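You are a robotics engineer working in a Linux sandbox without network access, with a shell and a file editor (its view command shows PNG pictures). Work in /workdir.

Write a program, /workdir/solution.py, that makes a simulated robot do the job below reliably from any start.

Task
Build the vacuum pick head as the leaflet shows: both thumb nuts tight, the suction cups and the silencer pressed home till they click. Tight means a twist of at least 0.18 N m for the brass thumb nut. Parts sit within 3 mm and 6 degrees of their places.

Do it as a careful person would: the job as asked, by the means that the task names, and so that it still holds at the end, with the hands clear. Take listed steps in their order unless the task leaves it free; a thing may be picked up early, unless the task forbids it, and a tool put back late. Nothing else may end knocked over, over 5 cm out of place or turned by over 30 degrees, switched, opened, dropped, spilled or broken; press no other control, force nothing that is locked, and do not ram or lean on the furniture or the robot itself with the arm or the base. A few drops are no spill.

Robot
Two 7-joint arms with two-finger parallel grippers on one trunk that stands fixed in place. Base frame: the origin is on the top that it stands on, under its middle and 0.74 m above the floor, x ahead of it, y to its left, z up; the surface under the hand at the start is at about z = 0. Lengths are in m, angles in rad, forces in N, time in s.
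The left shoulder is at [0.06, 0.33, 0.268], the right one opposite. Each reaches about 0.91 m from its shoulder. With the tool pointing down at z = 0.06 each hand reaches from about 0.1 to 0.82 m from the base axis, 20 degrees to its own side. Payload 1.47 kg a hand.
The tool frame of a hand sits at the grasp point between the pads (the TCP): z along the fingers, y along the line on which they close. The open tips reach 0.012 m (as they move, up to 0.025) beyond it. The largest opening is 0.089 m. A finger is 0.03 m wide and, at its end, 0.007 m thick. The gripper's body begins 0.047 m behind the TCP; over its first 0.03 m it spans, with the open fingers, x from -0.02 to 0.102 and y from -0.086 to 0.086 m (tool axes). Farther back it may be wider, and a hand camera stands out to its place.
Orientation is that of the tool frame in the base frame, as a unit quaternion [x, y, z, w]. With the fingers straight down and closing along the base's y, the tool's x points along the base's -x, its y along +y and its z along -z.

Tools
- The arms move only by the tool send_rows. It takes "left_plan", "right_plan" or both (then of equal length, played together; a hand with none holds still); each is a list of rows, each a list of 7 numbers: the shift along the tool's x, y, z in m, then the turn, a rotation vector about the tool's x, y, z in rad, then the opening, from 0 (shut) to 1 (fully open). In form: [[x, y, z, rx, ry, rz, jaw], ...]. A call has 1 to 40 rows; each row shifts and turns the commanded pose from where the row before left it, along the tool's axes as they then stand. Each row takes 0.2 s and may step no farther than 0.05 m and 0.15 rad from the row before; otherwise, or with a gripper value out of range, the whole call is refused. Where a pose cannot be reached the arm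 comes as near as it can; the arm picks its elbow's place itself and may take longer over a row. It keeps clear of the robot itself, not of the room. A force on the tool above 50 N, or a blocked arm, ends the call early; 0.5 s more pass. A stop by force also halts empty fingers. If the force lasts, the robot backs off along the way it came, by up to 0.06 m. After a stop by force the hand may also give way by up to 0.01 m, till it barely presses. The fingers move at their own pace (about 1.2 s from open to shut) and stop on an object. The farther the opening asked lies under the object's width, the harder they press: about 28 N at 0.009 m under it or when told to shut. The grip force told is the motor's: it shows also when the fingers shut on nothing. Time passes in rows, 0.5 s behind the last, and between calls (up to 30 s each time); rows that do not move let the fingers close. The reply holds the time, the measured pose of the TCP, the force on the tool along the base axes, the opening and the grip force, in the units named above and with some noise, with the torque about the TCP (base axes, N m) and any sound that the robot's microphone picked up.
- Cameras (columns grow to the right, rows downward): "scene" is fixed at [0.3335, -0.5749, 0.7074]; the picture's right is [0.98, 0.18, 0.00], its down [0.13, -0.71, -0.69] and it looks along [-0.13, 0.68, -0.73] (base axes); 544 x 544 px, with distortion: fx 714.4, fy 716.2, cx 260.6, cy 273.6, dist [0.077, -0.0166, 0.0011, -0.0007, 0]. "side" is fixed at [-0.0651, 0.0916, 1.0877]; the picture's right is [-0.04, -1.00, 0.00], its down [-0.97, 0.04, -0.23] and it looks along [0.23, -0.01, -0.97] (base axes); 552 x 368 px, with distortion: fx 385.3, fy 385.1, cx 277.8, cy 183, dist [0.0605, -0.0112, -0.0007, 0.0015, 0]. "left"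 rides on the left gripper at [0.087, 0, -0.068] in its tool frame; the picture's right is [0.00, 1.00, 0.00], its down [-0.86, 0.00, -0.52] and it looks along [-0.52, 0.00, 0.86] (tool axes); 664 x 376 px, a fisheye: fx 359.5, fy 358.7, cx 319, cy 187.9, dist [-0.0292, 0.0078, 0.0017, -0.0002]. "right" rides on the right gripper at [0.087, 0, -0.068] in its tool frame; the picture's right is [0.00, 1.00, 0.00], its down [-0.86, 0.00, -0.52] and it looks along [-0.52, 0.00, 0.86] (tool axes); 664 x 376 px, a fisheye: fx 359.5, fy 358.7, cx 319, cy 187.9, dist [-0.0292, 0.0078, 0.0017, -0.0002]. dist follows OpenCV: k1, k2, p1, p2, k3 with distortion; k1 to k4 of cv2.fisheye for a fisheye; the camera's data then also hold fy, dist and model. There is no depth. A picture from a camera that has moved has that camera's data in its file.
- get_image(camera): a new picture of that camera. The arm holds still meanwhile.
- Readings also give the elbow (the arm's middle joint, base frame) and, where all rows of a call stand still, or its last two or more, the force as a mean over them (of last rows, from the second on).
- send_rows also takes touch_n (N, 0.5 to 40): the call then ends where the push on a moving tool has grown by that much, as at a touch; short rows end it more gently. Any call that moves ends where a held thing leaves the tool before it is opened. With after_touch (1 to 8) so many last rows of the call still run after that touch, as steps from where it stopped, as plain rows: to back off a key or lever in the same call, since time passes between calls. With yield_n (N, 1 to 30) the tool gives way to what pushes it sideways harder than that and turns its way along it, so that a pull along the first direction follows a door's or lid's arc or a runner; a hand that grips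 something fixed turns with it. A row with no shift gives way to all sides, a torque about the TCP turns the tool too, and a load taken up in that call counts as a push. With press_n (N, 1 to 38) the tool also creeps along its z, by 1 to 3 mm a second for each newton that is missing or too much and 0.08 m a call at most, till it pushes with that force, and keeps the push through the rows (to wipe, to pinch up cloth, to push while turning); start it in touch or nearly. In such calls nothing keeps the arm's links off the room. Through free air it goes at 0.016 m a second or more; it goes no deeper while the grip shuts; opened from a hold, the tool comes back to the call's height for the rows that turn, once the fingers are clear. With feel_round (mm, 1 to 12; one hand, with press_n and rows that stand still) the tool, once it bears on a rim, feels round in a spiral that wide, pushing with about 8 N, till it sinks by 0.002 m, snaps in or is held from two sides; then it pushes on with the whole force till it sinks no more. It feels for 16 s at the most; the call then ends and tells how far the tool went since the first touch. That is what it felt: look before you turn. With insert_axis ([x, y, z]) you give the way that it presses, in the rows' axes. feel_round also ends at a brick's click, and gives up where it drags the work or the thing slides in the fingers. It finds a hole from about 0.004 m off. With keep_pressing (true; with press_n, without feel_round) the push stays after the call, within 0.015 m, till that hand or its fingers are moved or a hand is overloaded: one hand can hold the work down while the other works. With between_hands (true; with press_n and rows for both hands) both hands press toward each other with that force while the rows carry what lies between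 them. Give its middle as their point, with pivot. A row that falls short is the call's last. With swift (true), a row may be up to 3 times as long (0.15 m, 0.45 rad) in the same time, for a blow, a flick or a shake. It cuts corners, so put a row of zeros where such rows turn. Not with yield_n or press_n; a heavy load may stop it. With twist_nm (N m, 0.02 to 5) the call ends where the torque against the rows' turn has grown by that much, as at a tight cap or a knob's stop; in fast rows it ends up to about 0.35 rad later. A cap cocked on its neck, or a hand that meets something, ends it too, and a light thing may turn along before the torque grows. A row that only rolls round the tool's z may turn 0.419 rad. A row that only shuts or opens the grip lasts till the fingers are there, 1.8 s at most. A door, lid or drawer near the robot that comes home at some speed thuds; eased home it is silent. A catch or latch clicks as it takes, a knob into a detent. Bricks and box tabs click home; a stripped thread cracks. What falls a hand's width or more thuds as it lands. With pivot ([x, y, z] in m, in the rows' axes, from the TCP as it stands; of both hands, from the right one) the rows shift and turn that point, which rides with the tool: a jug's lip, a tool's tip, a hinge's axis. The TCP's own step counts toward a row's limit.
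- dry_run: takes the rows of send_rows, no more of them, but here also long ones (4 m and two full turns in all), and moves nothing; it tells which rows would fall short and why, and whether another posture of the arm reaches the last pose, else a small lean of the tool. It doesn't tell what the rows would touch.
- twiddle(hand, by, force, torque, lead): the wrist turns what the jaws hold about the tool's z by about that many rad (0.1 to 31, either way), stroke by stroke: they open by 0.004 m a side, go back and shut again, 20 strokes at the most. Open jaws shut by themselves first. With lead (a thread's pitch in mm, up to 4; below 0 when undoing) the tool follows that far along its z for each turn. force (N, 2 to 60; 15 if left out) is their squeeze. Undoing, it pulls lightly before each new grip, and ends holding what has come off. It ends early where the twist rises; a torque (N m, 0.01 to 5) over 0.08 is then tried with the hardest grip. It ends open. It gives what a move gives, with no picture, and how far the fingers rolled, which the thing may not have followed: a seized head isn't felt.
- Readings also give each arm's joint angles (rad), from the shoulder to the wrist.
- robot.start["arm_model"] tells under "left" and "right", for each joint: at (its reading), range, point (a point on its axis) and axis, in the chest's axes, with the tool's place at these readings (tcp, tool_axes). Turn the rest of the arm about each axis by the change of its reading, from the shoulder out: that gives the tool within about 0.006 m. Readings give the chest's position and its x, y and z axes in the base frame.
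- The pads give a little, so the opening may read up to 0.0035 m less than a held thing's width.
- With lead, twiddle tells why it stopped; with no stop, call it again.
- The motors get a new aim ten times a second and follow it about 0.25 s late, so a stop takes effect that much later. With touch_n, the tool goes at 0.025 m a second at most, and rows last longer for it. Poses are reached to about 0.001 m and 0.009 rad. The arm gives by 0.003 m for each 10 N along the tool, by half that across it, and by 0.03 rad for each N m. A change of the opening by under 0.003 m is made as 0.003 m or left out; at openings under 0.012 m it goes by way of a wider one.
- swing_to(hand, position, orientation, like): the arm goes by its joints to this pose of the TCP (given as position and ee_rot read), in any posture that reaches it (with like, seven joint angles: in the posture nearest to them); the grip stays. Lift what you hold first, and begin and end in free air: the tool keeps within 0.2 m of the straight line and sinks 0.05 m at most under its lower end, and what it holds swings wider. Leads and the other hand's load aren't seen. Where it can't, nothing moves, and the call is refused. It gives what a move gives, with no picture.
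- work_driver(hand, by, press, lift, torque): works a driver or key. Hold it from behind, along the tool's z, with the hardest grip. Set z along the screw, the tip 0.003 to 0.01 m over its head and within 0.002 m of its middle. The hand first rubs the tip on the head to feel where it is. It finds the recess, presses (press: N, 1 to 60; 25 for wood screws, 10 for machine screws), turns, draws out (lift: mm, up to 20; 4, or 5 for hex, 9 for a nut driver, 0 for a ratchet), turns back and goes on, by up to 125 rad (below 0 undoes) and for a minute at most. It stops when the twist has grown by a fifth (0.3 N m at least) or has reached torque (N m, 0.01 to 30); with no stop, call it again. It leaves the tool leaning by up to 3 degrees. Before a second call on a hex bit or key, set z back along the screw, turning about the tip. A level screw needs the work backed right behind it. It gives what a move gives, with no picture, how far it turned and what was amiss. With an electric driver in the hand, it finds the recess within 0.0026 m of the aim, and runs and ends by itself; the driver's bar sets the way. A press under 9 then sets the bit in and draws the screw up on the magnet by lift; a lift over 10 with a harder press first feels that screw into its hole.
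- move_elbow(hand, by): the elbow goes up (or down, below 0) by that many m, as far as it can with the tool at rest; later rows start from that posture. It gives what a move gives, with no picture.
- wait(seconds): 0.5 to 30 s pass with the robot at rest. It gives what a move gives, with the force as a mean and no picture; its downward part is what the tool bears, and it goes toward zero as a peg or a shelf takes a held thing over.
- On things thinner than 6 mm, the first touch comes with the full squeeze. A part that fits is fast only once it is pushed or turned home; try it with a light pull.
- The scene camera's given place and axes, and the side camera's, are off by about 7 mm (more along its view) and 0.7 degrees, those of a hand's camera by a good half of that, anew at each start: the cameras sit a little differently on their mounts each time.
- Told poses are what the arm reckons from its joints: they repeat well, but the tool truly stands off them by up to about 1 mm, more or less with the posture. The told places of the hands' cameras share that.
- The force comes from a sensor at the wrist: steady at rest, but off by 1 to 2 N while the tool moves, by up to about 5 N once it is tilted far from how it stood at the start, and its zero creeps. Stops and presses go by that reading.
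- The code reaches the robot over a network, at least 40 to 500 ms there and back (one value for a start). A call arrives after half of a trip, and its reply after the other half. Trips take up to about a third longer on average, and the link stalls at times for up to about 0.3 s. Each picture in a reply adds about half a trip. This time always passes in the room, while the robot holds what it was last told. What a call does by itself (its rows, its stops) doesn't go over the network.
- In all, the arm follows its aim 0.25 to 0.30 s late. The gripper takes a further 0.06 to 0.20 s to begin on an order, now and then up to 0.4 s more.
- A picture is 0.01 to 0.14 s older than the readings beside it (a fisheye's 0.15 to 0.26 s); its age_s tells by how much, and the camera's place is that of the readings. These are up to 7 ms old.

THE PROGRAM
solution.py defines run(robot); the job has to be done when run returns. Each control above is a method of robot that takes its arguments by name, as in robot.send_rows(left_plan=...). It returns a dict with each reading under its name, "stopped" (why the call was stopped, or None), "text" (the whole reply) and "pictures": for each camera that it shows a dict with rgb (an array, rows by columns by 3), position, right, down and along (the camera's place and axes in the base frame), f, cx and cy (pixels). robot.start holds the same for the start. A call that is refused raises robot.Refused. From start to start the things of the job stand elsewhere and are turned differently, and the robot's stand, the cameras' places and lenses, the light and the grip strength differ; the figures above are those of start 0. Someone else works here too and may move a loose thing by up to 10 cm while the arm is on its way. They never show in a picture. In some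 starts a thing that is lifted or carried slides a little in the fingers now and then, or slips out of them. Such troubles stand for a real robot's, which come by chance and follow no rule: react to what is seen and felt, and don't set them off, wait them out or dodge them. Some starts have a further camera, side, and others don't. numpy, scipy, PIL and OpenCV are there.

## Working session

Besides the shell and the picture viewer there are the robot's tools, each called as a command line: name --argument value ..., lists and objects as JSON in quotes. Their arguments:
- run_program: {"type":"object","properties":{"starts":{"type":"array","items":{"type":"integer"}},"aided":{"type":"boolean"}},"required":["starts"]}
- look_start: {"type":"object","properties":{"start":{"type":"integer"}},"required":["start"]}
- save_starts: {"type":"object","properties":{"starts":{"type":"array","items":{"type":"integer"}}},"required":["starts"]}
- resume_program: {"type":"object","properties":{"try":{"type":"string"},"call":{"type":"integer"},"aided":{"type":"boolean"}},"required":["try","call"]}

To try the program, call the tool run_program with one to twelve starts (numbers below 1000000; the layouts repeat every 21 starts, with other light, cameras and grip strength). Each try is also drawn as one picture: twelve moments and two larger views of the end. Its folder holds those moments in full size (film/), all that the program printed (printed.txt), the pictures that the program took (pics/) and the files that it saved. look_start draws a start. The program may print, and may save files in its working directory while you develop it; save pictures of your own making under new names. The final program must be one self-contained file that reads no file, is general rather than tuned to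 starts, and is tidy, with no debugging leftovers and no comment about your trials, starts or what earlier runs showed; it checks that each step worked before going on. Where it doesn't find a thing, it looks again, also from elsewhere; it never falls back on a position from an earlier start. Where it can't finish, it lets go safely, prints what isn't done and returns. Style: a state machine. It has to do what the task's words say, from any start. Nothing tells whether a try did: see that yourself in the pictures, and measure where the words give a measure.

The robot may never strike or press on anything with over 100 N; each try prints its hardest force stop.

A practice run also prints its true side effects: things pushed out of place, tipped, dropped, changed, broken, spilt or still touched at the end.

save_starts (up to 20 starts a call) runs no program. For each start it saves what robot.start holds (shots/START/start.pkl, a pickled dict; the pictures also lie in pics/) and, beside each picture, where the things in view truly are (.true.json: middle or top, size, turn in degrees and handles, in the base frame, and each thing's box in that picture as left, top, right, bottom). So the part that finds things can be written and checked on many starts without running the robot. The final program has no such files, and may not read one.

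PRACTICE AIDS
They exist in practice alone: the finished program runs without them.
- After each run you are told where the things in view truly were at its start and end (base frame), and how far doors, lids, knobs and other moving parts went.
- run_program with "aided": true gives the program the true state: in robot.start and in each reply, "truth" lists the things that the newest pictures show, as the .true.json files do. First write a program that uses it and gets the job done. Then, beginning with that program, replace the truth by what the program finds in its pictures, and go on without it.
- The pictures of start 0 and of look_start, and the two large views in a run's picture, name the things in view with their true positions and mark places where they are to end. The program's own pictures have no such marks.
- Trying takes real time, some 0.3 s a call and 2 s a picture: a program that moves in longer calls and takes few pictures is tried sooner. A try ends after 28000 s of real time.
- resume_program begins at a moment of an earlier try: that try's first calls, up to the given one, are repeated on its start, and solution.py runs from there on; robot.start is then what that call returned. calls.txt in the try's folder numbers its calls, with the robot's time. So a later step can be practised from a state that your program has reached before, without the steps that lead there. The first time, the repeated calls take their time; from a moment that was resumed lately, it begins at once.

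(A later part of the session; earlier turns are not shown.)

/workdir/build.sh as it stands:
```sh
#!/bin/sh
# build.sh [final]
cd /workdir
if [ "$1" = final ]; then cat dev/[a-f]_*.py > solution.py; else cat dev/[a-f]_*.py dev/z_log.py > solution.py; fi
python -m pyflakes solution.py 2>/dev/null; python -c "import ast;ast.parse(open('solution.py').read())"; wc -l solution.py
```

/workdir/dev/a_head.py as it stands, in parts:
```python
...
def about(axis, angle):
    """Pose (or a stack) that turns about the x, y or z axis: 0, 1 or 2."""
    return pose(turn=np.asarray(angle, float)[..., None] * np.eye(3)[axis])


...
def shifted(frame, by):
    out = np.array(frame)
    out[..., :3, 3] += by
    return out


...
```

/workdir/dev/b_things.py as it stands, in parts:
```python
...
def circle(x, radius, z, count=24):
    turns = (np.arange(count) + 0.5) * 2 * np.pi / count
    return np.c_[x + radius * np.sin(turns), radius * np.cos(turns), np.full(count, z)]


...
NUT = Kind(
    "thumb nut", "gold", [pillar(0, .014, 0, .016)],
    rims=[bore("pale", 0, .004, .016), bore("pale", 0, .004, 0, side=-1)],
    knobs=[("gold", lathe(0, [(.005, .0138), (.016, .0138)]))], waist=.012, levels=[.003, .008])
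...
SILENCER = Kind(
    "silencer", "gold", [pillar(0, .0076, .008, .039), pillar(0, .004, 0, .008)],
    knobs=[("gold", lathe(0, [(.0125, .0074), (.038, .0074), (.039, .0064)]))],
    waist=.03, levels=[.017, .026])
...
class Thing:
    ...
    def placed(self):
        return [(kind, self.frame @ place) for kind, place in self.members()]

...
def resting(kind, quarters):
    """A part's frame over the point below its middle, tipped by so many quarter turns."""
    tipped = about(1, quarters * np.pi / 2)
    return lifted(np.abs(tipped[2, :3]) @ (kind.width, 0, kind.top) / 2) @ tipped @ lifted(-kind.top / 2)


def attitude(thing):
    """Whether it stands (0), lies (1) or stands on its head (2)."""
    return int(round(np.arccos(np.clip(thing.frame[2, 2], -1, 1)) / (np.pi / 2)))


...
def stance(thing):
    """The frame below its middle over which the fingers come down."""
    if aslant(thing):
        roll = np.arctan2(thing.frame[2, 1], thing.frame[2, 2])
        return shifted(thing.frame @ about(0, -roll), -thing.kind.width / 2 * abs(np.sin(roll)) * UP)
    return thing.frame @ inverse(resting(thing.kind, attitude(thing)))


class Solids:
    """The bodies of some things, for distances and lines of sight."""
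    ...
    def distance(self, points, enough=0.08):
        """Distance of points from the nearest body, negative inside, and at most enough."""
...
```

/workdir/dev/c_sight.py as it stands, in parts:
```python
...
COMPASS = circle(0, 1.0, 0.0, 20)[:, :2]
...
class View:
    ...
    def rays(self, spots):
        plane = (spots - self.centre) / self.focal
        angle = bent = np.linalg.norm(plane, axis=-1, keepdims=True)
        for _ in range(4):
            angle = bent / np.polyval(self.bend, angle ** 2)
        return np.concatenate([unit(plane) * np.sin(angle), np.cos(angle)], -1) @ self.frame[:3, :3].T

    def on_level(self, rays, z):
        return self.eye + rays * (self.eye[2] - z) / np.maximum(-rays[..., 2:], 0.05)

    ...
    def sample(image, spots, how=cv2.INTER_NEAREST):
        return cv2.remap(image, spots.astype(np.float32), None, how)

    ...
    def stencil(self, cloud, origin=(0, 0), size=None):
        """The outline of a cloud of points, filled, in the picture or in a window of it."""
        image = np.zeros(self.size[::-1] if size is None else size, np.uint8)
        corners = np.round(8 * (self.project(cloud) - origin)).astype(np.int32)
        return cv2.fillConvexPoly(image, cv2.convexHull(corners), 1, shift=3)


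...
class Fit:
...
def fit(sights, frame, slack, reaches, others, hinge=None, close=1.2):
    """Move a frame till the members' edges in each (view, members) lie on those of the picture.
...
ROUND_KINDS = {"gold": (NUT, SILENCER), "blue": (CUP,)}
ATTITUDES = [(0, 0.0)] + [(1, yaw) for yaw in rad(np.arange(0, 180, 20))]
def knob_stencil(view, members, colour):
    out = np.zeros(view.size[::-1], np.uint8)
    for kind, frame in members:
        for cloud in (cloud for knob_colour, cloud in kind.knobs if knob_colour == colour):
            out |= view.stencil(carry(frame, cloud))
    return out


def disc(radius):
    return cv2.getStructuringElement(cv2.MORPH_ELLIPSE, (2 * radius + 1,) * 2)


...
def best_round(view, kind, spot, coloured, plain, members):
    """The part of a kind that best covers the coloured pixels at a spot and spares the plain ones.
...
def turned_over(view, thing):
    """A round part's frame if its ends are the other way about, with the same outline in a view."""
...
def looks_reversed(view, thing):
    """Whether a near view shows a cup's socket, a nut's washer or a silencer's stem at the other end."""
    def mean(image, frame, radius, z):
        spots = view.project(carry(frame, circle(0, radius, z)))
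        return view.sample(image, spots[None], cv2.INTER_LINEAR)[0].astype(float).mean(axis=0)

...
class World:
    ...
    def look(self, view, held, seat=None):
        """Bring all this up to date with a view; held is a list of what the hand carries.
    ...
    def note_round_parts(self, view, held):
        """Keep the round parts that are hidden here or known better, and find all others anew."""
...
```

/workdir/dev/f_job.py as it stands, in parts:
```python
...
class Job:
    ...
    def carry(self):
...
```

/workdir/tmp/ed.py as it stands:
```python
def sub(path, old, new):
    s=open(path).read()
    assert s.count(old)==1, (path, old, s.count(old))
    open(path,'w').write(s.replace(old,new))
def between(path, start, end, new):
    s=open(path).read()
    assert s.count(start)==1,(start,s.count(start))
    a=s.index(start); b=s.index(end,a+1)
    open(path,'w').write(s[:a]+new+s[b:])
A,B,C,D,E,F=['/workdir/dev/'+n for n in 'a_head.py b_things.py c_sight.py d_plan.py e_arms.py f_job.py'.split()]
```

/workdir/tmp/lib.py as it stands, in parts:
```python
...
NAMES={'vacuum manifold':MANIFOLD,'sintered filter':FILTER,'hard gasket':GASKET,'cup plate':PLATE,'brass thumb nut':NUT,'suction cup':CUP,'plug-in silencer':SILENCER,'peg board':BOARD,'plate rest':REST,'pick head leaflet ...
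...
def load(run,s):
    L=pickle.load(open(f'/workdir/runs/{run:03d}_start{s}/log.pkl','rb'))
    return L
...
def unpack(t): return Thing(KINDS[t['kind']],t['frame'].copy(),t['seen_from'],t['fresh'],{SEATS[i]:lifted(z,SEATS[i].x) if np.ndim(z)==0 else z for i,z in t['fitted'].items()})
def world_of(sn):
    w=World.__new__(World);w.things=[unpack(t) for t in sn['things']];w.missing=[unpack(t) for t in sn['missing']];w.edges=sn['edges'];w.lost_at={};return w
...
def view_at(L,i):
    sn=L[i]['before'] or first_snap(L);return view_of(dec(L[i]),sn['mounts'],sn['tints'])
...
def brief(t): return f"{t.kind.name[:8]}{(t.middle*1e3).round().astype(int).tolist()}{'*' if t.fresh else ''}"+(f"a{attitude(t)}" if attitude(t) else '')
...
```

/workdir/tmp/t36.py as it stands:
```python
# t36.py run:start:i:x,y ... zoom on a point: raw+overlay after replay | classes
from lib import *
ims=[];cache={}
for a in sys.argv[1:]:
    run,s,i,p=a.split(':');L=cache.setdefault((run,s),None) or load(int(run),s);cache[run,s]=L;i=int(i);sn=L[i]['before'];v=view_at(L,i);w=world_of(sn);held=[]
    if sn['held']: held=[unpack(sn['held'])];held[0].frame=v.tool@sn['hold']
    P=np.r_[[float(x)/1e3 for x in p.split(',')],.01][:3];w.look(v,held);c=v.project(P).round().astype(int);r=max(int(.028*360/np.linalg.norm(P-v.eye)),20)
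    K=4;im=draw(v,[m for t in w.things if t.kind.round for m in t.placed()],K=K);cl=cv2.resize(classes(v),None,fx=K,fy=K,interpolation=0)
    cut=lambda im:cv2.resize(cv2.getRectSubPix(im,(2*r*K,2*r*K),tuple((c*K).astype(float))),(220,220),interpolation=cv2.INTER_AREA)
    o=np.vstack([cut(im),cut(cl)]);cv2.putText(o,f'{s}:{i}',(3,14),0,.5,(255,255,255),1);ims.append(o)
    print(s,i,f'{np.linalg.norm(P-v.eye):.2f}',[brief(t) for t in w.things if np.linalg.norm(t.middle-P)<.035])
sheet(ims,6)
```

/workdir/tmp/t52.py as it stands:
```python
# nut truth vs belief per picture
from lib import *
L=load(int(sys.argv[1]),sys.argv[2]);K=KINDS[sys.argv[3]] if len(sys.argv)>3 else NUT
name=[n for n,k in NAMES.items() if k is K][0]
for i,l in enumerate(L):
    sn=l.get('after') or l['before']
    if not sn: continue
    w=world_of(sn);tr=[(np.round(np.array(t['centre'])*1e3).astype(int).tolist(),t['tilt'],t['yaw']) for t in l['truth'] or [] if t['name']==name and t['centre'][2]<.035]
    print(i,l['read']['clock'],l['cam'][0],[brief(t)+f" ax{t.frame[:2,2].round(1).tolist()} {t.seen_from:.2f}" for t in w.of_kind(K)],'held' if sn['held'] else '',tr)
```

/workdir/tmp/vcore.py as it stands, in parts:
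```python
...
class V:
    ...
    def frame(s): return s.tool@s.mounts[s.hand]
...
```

```bash
cd /workdir/tmp && export OMP_NUM_THREADS=1 && cat > t58.py <<'E'
# regression for round parts: replay every picture with round parts wiped; count right / wrong by kind & attitude & distance
from lib import *
import collections
C=collections.Counter();bad=[];t0=time.time();n=0
for a in sys.argv[1:]:
    run,ss=a.split(':')
    for s in ss.split(','):
        L=load(int(run),s)
        for i,l in enumerate(L):
            sn=l['before']
            if not sn or not l.get('truth') or (i%2 and run!='17'): continue
            v=view_at(L,i);w=world_of(l.get('after') or sn);w.things=[t for t in w.things if not t.kind.round];held=[]
            if sn['held']: held=[unpack((l.get('after') or sn)['held'] or sn['held'])]
            w.note_round_parts(v,held);n+=1
            for t in w.things:
                if not t.kind.round: continue
                far=np.linalg.norm(t.middle-v.eye);z='near' if far<.3 else 'far'
                x=min((x for x in l['truth'] if x['name'] in NAMES and NAMES[x['name']].round),key=lambda x:np.linalg.norm(t.middle-x['centre']),default=None)
                if x is None or np.linalg.norm(t.middle-x['centre'])>.03: r='ghost'
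                elif NAMES[x['name']] is not t.kind: r='kind'
                elif round(x['tilt']/90)!=attitude(t): r='att'
                elif np.linalg.norm(t.middle-x['centre'])>max(.003,.016*far): r='off'
                else: r='ok'
                C[z,t.kind.name[:5],r]+=1
                if r!='ok' and z=='near': bad.append(f'{run}:{s}:{i}:{r}:{brief(t)}')
            l['pic'].pop('rgb')
for z in('near','far'):
    for k in('thumb','silen','sucti'): print(z,k,{r:C[z,k,r] for r in('ok','off','att','kind','ghost')})
print(bad);print(n,'pictures',round((time.time()-t0)/n,2))
E
(python t58.py 17:19 16:19,3,7 > r1.txt &  python t58.py 16:20,9,15,6 12:0,16 > r2.txt; wait; cat r1.txt r2.txt)
```

```text
near thumb {'ok': 47, 'off': 0, 'att': 0, 'kind': 0, 'ghost': 0}
near silen {'ok': 7, 'off': 0, 'att': 0, 'kind': 11, 'ghost': 0}
near sucti {'ok': 43, 'off': 0, 'att': 0, 'kind': 0, 'ghost': 0}
far thumb {'ok': 64, 'off': 0, 'att': 3, 'kind': 0, 'ghost': 1}
far silen {'ok': 16, 'off': 2, 'att': 0, 'kind': 13, 'ghost': 6}
far sucti {'ok': 93, 'off': 0, 'att': 13, 'kind': 0, 'ghost': 0}
['17:19:3:kind:silencer[308, 43, 8]*a1', '17:19:11:kind:silencer[308, 42, 8]*a1', '17:19:19:kind:silencer[308, 42, 8]*a1', '17:19:39:kind:silencer[309, 42, 8]*a1', '17:19:46:kind:silencer[287, -39, 8]*a1', '17:19:48:kind:silencer[288, -41, 8]*a1', '17:19:50:kind:silencer[282, -43, 8]*a1', '17:19:61:kind:silencer[280, -45, 8]*a1', '17:19:69:kind:silencer[287, -124, 8]*a1', '17:19:71:kind:silencer[279, -126, 8]*a1', '16:7:8:kind:silencer[66, -204, 19]*']
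175 pictures 0.46
near thumb {'ok': 20, 'off': 0, 'att': 0, 'kind': 0, 'ghost': 0}
near silen {'ok': 7, 'off': 0, 'att': 0, 'kind': 0, 'ghost': 0}
near sucti {'ok': 55, 'off': 0, 'att': 3, 'kind': 0, 'ghost': 0}
far thumb {'ok': 58, 'off': 0, 'att': 0, 'kind': 1, 'ghost': 0}
far silen {'ok': 42, 'off': 0, 'att': 0, 'kind': 1, 'ghost': 0}
far sucti {'ok': 125, 'off': 0, 'att': 8, 'kind': 0, 'ghost': 2}
['12:16:38:att:suction [218, -717, 8]*a1', '12:16:76:att:suction [220, -716, 8]*a1', '12:16:80:att:suction [218, -720, 7]*a1']
128 pictures 0.46
```

```bash
cd /workdir/tmp && export OMP_NUM_THREADS=1 && python - <<'E'
from ed import *
between(C,'def best_round(','def turned_over(','''def round_guesses(view, kind, spot, coloured, plain, members):
    """The standing and the lying part of a kind that best cover the coloured pixels at a spot and spare the plain ones.

    They are on the table or on a member. Each comes as its score, itself and the shares of both that it covers.
    """
    ray, solids = view.rays(spot), Solids(members)
    reach = int(0.026 * view.focal[0] / np.linalg.norm(view.on_level(ray, 0.02) - view.eye)) + 3
    window = spot + np.dstack(np.meshgrid(*[np.arange(-2 * reach, 2 * reach + 1)] * 2))
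    depth = np.minimum(solids.depth(view.eye, view.rays(window)), view.sample(view.cover, window))
    signs = view.sample(coloured, window) - np.float32(view.sample(plain, window))
    yellow = view.sample(view.masks["yellow"], spot + reach * np.linspace(0, 0.2, 5)[:, None, None] * COMPASS).mean()
    supports = [(0.0, None)] + [(frame[2, 3] + kind.top, Solids([(kind, frame)])) for kind, frame in members]
    best = [(0.0, None, 0.0, 1.0)] * 2
    for level, support in supports:
        if support and (level > 0.045 or support.distance(view.on_level(ray, level + 0.01)) > 0.025):
            continue
        shown = signs * (depth > np.linalg.norm(view.on_level(ray, level + 0.012) - view.eye) - 0.004)
        for quarters, yaw in ATTITUDES:
            place = about(2, yaw) @ resting(kind, quarters)
            cloud = carry(place, kind.knobs[0][1])
            centre = cloud.mean(axis=0)
            inner = view.stencil(cloud - centre + view.on_level(ray, level + centre[2]),
                                 spot - reach, (2 * reach + 1,) * 2)
            near, wide = cv2.dilate(inner, disc(1)), cv2.dilate(inner, disc(3))
            scores = (cv2.matchTemplate(np.maximum(shown, 0), np.float32(0.5 * inner + near - 0.5 * wide), cv2.TM_CCORR)
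                      + cv2.matchTemplate(np.minimum(shown, 0), np.float32(inner), cv2.TM_CCORR))
            _, score, _, (column, row) = cv2.minMaxLoc(scores)
            score *= (1 - quarters * (0.2 if kind is NUT else 0.07)) * (0.96 if support else 1.0)
            score *= 1 - 0.6 * abs(yellow - (kind is SILENCER))
            foot = view.on_level(view.rays(spot + [column - reach, row - reach]), level + centre[2]) - centre
            thing = Thing(kind, shifted(place, foot))
            if (score > best[quarters][0] and solids.distance(thing.middle) > 0.003
                    and (not support or support.distance(foot) < 0.002)):
                covered = shown[row:row + 2 * reach + 1, column:column + 2 * reach + 1][inner > 0]
                best[quarters] = (score, thing, np.mean(covered > 0), np.mean(covered < 0))
    return best


def round_parts(view, colour, mask, members):
    """The loose round parts that show in a colour's mask, besides the known members."""
    known = cv2.dilate(knob_stencil(view, members, colour), disc(2))
    plain = 1 - cv2.dilate(view.masks["gold"] | view.masks["blue"] | mask, disc(1))
    coloured, found = mask * (1 - known), []
    untried = cv2.morphologyEx(coloured, cv2.MORPH_CLOSE, disc(1))
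    for _ in range(14):
        _, thickness, _, spot = cv2.minMaxLoc(cv2.distanceTransform(untried, cv2.DIST_L2, 3))
        if thickness < 2.5:
            break
        cv2.circle(untried, spot, int(2 * thickness), 0, -1)
        guesses = [guess for kind in ROUND_KINDS[colour]
                   for guess in round_guesses(view, kind, np.array(spot, float), coloured, plain, members)]
        guesses.sort(key=lambda guess: -guess[0])
        for score, thing, covered, bare in guesses:
            if covered < 0.35 or bare > 0.25 * covered or score < 0.6 * guesses[0][0]:
                continue
            thing.frame = turned_over(view, thing) if looks_reversed(view, thing) else thing.frame
            edges = fit([(view, thing.members())], thing.frame, (.003, .003, 0, 0, 0, .3 * attitude(thing)), (4, 2),
                        Solids(members), stance(thing), close=1.5)
            if edges.quality > 0.3:
                thing.frame, thing.fresh = edges.frame, True
                thing.seen_from = np.linalg.norm(thing.middle - view.eye) / min(covered + bare + 0.15, 1.0) ** 2
                found.append(thing)
                members = members + thing.placed()
                used = cv2.dilate(knob_stencil(view, thing.placed(), colour), disc(2)) > 0
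                coloured[used] = untried[used] = 0
                break
    return found


''')
E
(python t58.py 17:19 16:19,3,7 > r1.txt &  python t58.py 16:20,9,15,6 12:0,16 > r2.txt; wait; cat r1.txt r2.txt)
```

```text
near thumb {'ok': 59, 'off': 0, 'att': 0, 'kind': 0, 'ghost': 0}
near silen {'ok': 7, 'off': 0, 'att': 0, 'kind': 0, 'ghost': 0}
near sucti {'ok': 43, 'off': 0, 'att': 0, 'kind': 0, 'ghost': 0}
far thumb {'ok': 69, 'off': 0, 'att': 3, 'kind': 0, 'ghost': 4}
far silen {'ok': 16, 'off': 2, 'att': 0, 'kind': 0, 'ghost': 5}
far sucti {'ok': 93, 'off': 0, 'att': 17, 'kind': 0, 'ghost': 0}
[]
175 pictures 0.47
near thumb {'ok': 20, 'off': 0, 'att': 0, 'kind': 0, 'ghost': 0}
near silen {'ok': 7, 'off': 0, 'att': 0, 'kind': 0, 'ghost': 0}
near sucti {'ok': 55, 'off': 0, 'att': 5, 'kind': 0, 'ghost': 0}
far thumb {'ok': 58, 'off': 0, 'att': 0, 'kind': 1, 'ghost': 0}
far silen {'ok': 42, 'off': 0, 'att': 1, 'kind': 0, 'ghost': 0}
far sucti {'ok': 125, 'off': 0, 'att': 12, 'kind': 0, 'ghost': 2}
['16:20:36:att:suction [257, 81, 23]*a1', '16:6:30:att:suction [253, 47, 8]*a1', '12:16:38:att:suction [218, -717, 8]*a1', '12:16:76:att:suction [220, -716, 8]*a1', '12:16:80:att:suction [218, -720, 7]*a1']
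128 pictures 0.48
```

```bash
cd /workdir/tmp && export OMP_NUM_THREADS=1 && python t36.py 16:20:36:257,81 16:6:30:253,47 12:16:38:218,-717 12:16:76:220,-716 12:16:80:218,-720 12:16:78:218,-720; python - <<'E'
from lib import *
L=load(12,16)
for t in L[38]['truth']:
    if t['name']=='suction cup': print(t)
E
```

```text
20 36 0.29 ['suction [261, 77, 28]']
6 30 0.25 ['suction [259, 47, 12]']
16 38 0.19 ['suction [218, -717, 8]*a1']
16 76 0.27 ['suction [220, -716, 8]*a1']
16 80 0.26 ['suction [218, -720, 7]*a1']
16 78 0.34 ['suction [221, -720, 8]a1']
{'name': 'suction cup', 'centre': [0.114, -0.25, 0.012], 'size': [0.015, 0.015, 0.025], 'yaw': -12.0, 'tilt': 0, 'foot_top_z': [0.0, 0.025]}
{'name': 'suction cup', 'centre': [0.211, -0.717, 0.012], 'size': [0.015, 0.015, 0.025], 'yaw': 39.0, 'tilt': 0, 'foot_top_z': [0.0, 0.025]}
{'name': 'suction cup', 'centre': [0.229, -0.716, 0.012], 'size': [0.015, 0.015, 0.025], 'yaw': 97.0, 'tilt': 180, 'foot_top_z': [0.0, 0.025]}
{'name': 'suction cup', 'centre': [0.336, -0.683, 0.012], 'size': [0.015, 0.015, 0.025], 'yaw': -23.0, 'tilt': 0, 'foot_top_z': [0.0, 0.025]}
{'name': 'suction cup', 'centre': [0.043, -0.647, 0.012], 'size': [0.015, 0.015, 0.025], 'yaw': -44.0, 'tilt': 0, 'foot_top_z': [0.0, 0.025]}
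```

View /workdir/tmp/m.png

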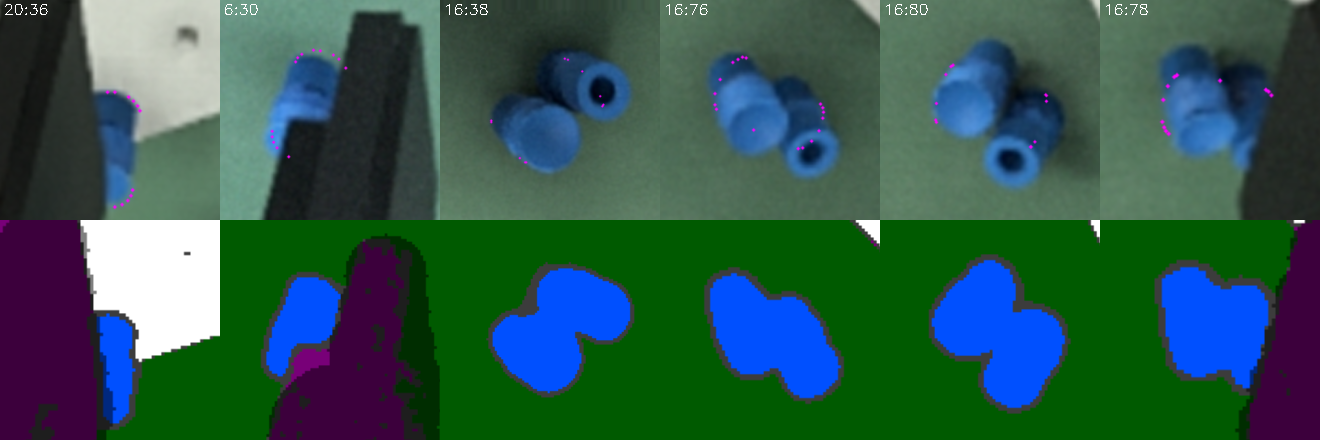

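```bash
cd /workdir/tmp && export OMP_NUM_THREADS=1 && cat > t57.py <<'E'
from lib import *
import lib
L=load(int(sys.argv[1]),sys.argv[2]);P=np.array([float(x)/1e3 for x in sys.argv[4].split(',')]+[.01])
br=lib.round_guesses
def br2(view,kind,spot,coloured,plain,members):
    R=br(view,kind,spot,coloured,plain,members)
    for r in R:
        if r[1] and np.linalg.norm(r[1].middle-P)<.04:
            t=r[1];e=fit([(view,t.members())],t.frame,(.003,.003,0,0,0,.3*attitude(t)),(4,2),Solids(members),stance(t),close=1.5)
            print('   guess',kind.name,spot,round(r[0]),brief(t),round(r[2],2),round(r[3],2),'q',round(e.quality,2),round(e.shown,2),e.frame[:2,3].round(4))
    return R
lib.round_guesses=br2
for i in map(int,sys.argv[3].split(',')):
    print(i);sn=L[i]['before'];v=view_at(L,i);w=world_of(sn);w.things=[t for t in w.things if not t.kind.round];w.look(v,[])
    print('  =>',[brief(t) for t in w.things if np.linalg.norm(t.middle-P)<.04])
E
python t57.py 12 16 38,76,80,37,39,77,79 220,-717; python t57.py 11 16 $(python - <<'E'
from lib import *
L=load(11,16);print(','.join(str(i) for i,l in enumerate(L) if l['before'] and np.linalg.norm(l['pic']['position']-np.array([.22,-.717,0]))<.3))
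E
) 220,-717
```

```text
38
   guess suction cup [449.  57.] 1070 suction [212, -717, 12] 0.95 0.01 q 0.97 1.0 [ 0.2112 -0.7168]
   guess suction cup [449.  57.] 1170 suction [218, -718, 8]a1 0.95 0.03 q 0.48 1.0 [ 0.2051 -0.7174]
  => ['suction [218, -717, 8]*a1']
76
   guess suction cup [425. 189.] 609 suction [211, -716, 12] 0.96 0.01 q 0.97 1.0 [ 0.2104 -0.7166]
   guess suction cup [425. 189.] 631 suction [220, -717, 8]a1 0.99 0.0 q 0.48 1.0 [ 0.2071 -0.7166]
  => ['suction [220, -716, 8]*a1']
80
   guess suction cup [194. 152.] 626 suction [211, -717, 12] 0.93 0.02 q 0.92 1.0 [ 0.2105 -0.717 ]
   guess suction cup [194. 152.] 672 suction [219, -721, 7]a1 0.97 0.01 q 0.55 1.0 [ 0.2088 -0.7287]
  => ['suction [218, -720, 7]*a1']
37
  => []
39
   guess suction cup [361.   0.] 195 suction [212, -716, 13] 0.71 0.0 q 0.94 0.44 [ 0.2117 -0.7164]
   guess suction cup [361.   0.] 171 suction [216, -714, 8]a1 0.39 0.01 q 0.94 0.5 [ 0.2079 -0.7207]
  => ['suction [212, -716, 13]*']
77
   guess suction cup [327. 213.] 609 suction [210, -717, 12] 0.95 0.01 q 0.97 1.0 [ 0.2099 -0.7171]
   guess suction cup [327. 213.] 640 suction [221, -720, 8]a1 0.98 0.0 q 0.51 1.0 [ 0.2093 -0.7234]
  => ['suction [221, -720, 8]*a1']
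79
   guess suction cup [486.  46.] 701 suction [212, -717, 12] 0.98 0.0 q 0.97 1.0 [ 0.2105 -0.7169]
   guess suction cup [486.  46.] 769 suction [220, -716, 8]a1 0.99 0.0 q 0.63 1.0 [ 0.2081 -0.7158]
  => ['suction [221, -715, 8]*a1']Traceback (most recent call last):
  File "/workdir/tmp/t57.py", line 3, in <module>
    L=load(int(sys.argv[1]),sys.argv[2]);P=np.array([float(x)/1e3 for x in sys.argv[4].split(',')]+[.01])
                                                                           ~~~~~~~~^^^
IndexError: list index out of range
```

```bash
cd /workdir/tmp && export OMP_NUM_THREADS=1 && python - <<'E'
from ed import *
between(C,'        guesses.sort(key=lambda guess: -guess[0])','    return found\n\n\ndef turned_over','''        best, worth = None, 0.55 * max(guess[0] for guess in guesses)
        for score, thing, covered, bare in guesses:
            if covered < 0.35 or bare > 0.25 * covered or score < worth:
                continue
            thing.frame = turned_over(view, thing) if looks_reversed(view, thing) else thing.frame
            edges = fit([(view, thing.members())], thing.frame, (.003, .003, 0, 0, 0, .3 * attitude(thing)), (4, 2),
                        Solids(members), stance(thing), close=1.5)
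            thing.frame, thing.fresh = edges.frame, True
            thing.seen_from = np.linalg.norm(thing.middle - view.eye) / min(covered + bare + 0.15, 1.0) ** 2
            if edges.quality > 0.3 and score * (1 + edges.quality) / 2 > worth:
                best, worth = thing, score * (1 + edges.quality) / 2
        if best:
            found.append(best)
            members = members + best.placed()
            used = cv2.dilate(knob_stencil(view, best.placed(), colour), disc(2)) > 0
            coloured[used] = untried[used] = 0
''')
E
python t57.py 12 16 38,76,80,77,79 220,-717; (python t58.py 17:19 16:19,3,7 > r1.txt &  python t58.py 16:20,9,15,6 12:0,16 > r2.txt; wait; cat r1.txt r2.txt)
```

```text
38
   guess suction cup [449.  57.] 1070 suction [212, -717, 12] 0.95 0.01 q 0.97 1.0 [ 0.2112 -0.7168]
   guess suction cup [449.  57.] 1170 suction [218, -718, 8]a1 0.95 0.03 q 0.48 1.0 [ 0.2051 -0.7174]
   guess suction cup [483.  35.] 1062 suction [228, -714, 12] 0.94 0.01 q 0.72 1.0 [ 0.2281 -0.7147]
   guess suction cup [483.  35.] 791 suction [228, -717, 8]a1 0.73 0.12 q 0.43 0.74 [ 0.2373 -0.7242]
  => ['suction [211, -717, 12]*', 'suction [229, -716, 12]*a2']
76
   guess suction cup [425. 189.] 609 suction [211, -716, 12] 0.96 0.01 q 0.97 1.0 [ 0.2104 -0.7166]
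   guess suction cup [425. 189.] 631 suction [220, -717, 8]a1 0.99 0.0 q 0.48 1.0 [ 0.2071 -0.7166]
   guess suction cup [449. 203.] 416 suction [227, -715, 12] 0.67 0.0 q 0.95 0.66 [ 0.227  -0.7149]
   guess suction cup [449. 203.] 372 suction [232, -718, 8]a1 0.62 0.0 q 0.83 0.64 [ 0.242 -0.722]
  => ['suction [210, -717, 12]*', 'suction [228, -715, 12]*a2']
80
   guess suction cup [194. 152.] 626 suction [211, -717, 12] 0.93 0.02 q 0.92 1.0 [ 0.2105 -0.717 ]
   guess suction cup [194. 152.] 672 suction [219, -721, 7]a1 0.97 0.01 q 0.55 1.0 [ 0.2088 -0.7287]
   guess suction cup [210. 178.] 626 suction [228, -715, 13] 0.93 0.01 q 0.97 1.0 [ 0.2277 -0.7149]
   guess suction cup [210. 178.] 534 suction [230, -719, 8]a1 0.84 0.08 q 0.27 0.76 [ 0.2369 -0.7313]
  => ['suction [211, -717, 12]*', 'suction [228, -716, 13]*a2']
77
   guess suction cup [327. 213.] 609 suction [210, -717, 12] 0.95 0.01 q 0.97 1.0 [ 0.2099 -0.7171]
   guess suction cup [327. 213.] 640 suction [221, -720, 8]a1 0.98 0.0 q 0.51 1.0 [ 0.2093 -0.7234]
   guess suction cup [348. 231.] 490 suction [227, -716, 13] 0.78 0.0 q 0.84 0.75 [ 0.2269 -0.7151]
   guess suction cup [348. 231.] 431 suction [231, -719, 8]a1 0.73 0.04 q 0.42 0.69 [ 0.2408 -0.7276]
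  => ['suction [210, -717, 12]*', 'suction [227, -716, 13]*a2']
79
   guess suction cup [486.  46.] 701 suction [212, -717, 12] 0.98 0.0 q 0.97 1.0 [ 0.2105 -0.7169]
   guess suction cup [486.  46.] 769 suction [220, -716, 8]a1 0.99 0.0 q 0.63 1.0 [ 0.2081 -0.7158]
   guess suction cup [507.  69.] 508 suction [227, -716, 12] 0.72 0.0 q 0.95 0.6 [ 0.2274 -0.7166]
   guess suction cup [507.  69.] 435 suction [229, -715, 8]a1 0.59 0.02 q 0.34 0.66 [ 0.2162 -0.7192]
  => ['suction [210, -717, 12]*', 'suction [228, -716, 12]*a2']
near thumb {'ok': 59, 'off': 0, 'att': 0, 'kind': 0, 'ghost': 0}
near silen {'ok': 7, 'off': 0, 'att': 0, 'kind': 0, 'ghost': 0}
near sucti {'ok': 43, 'off': 0, 'att': 0, 'kind': 0, 'ghost': 0}
far thumb {'ok': 71, 'off': 0, 'att': 1, 'kind': 0, 'ghost': 3}
far silen {'ok': 16, 'off': 2, 'att': 0, 'kind': 0, 'ghost': 3}
far sucti {'ok': 94, 'off': 0, 'att': 16, 'kind': 0, 'ghost': 0}
[]
175 pictures 0.53
near thumb {'ok': 20, 'off': 0, 'att': 0, 'kind': 0, 'ghost': 0}
near silen {'ok': 7, 'off': 0, 'att': 0, 'kind': 0, 'ghost': 0}
near sucti {'ok': 61, 'off': 0, 'att': 2, 'kind': 0, 'ghost': 0}
far thumb {'ok': 58, 'off': 0, 'att': 0, 'kind': 1, 'ghost': 0}
far silen {'ok': 42, 'off': 0, 'att': 1, 'kind': 0, 'ghost': 0}
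far sucti {'ok': 126, 'off': 0, 'att': 13, 'kind': 0, 'ghost': 1}
['16:20:36:att:suction [257, 81, 23]*a1', '16:6:30:att:suction [253, 47, 8]*a1']
128 pictures 0.51
```

```bash
cd /workdir && export OMP_NUM_THREADS=1
./build.sh && P=0.3 timeout 500 python tmp/smoke.py 6 | tail -12; grep -c "RESUME=''" solution.py
```

```text
2299 solution.py
CARRY: the cup plate is not in the fingers
CARRY: the cup plate does not show in the fingers as it should
CARRY: the thumb nut is not in the fingers
CHOOSE: the suction cup does not show clearly
CARRY: the manifold does not show clearly
INSERT: the suction cup does not find its way in
The pick head is built.
6 calls 348
1
```

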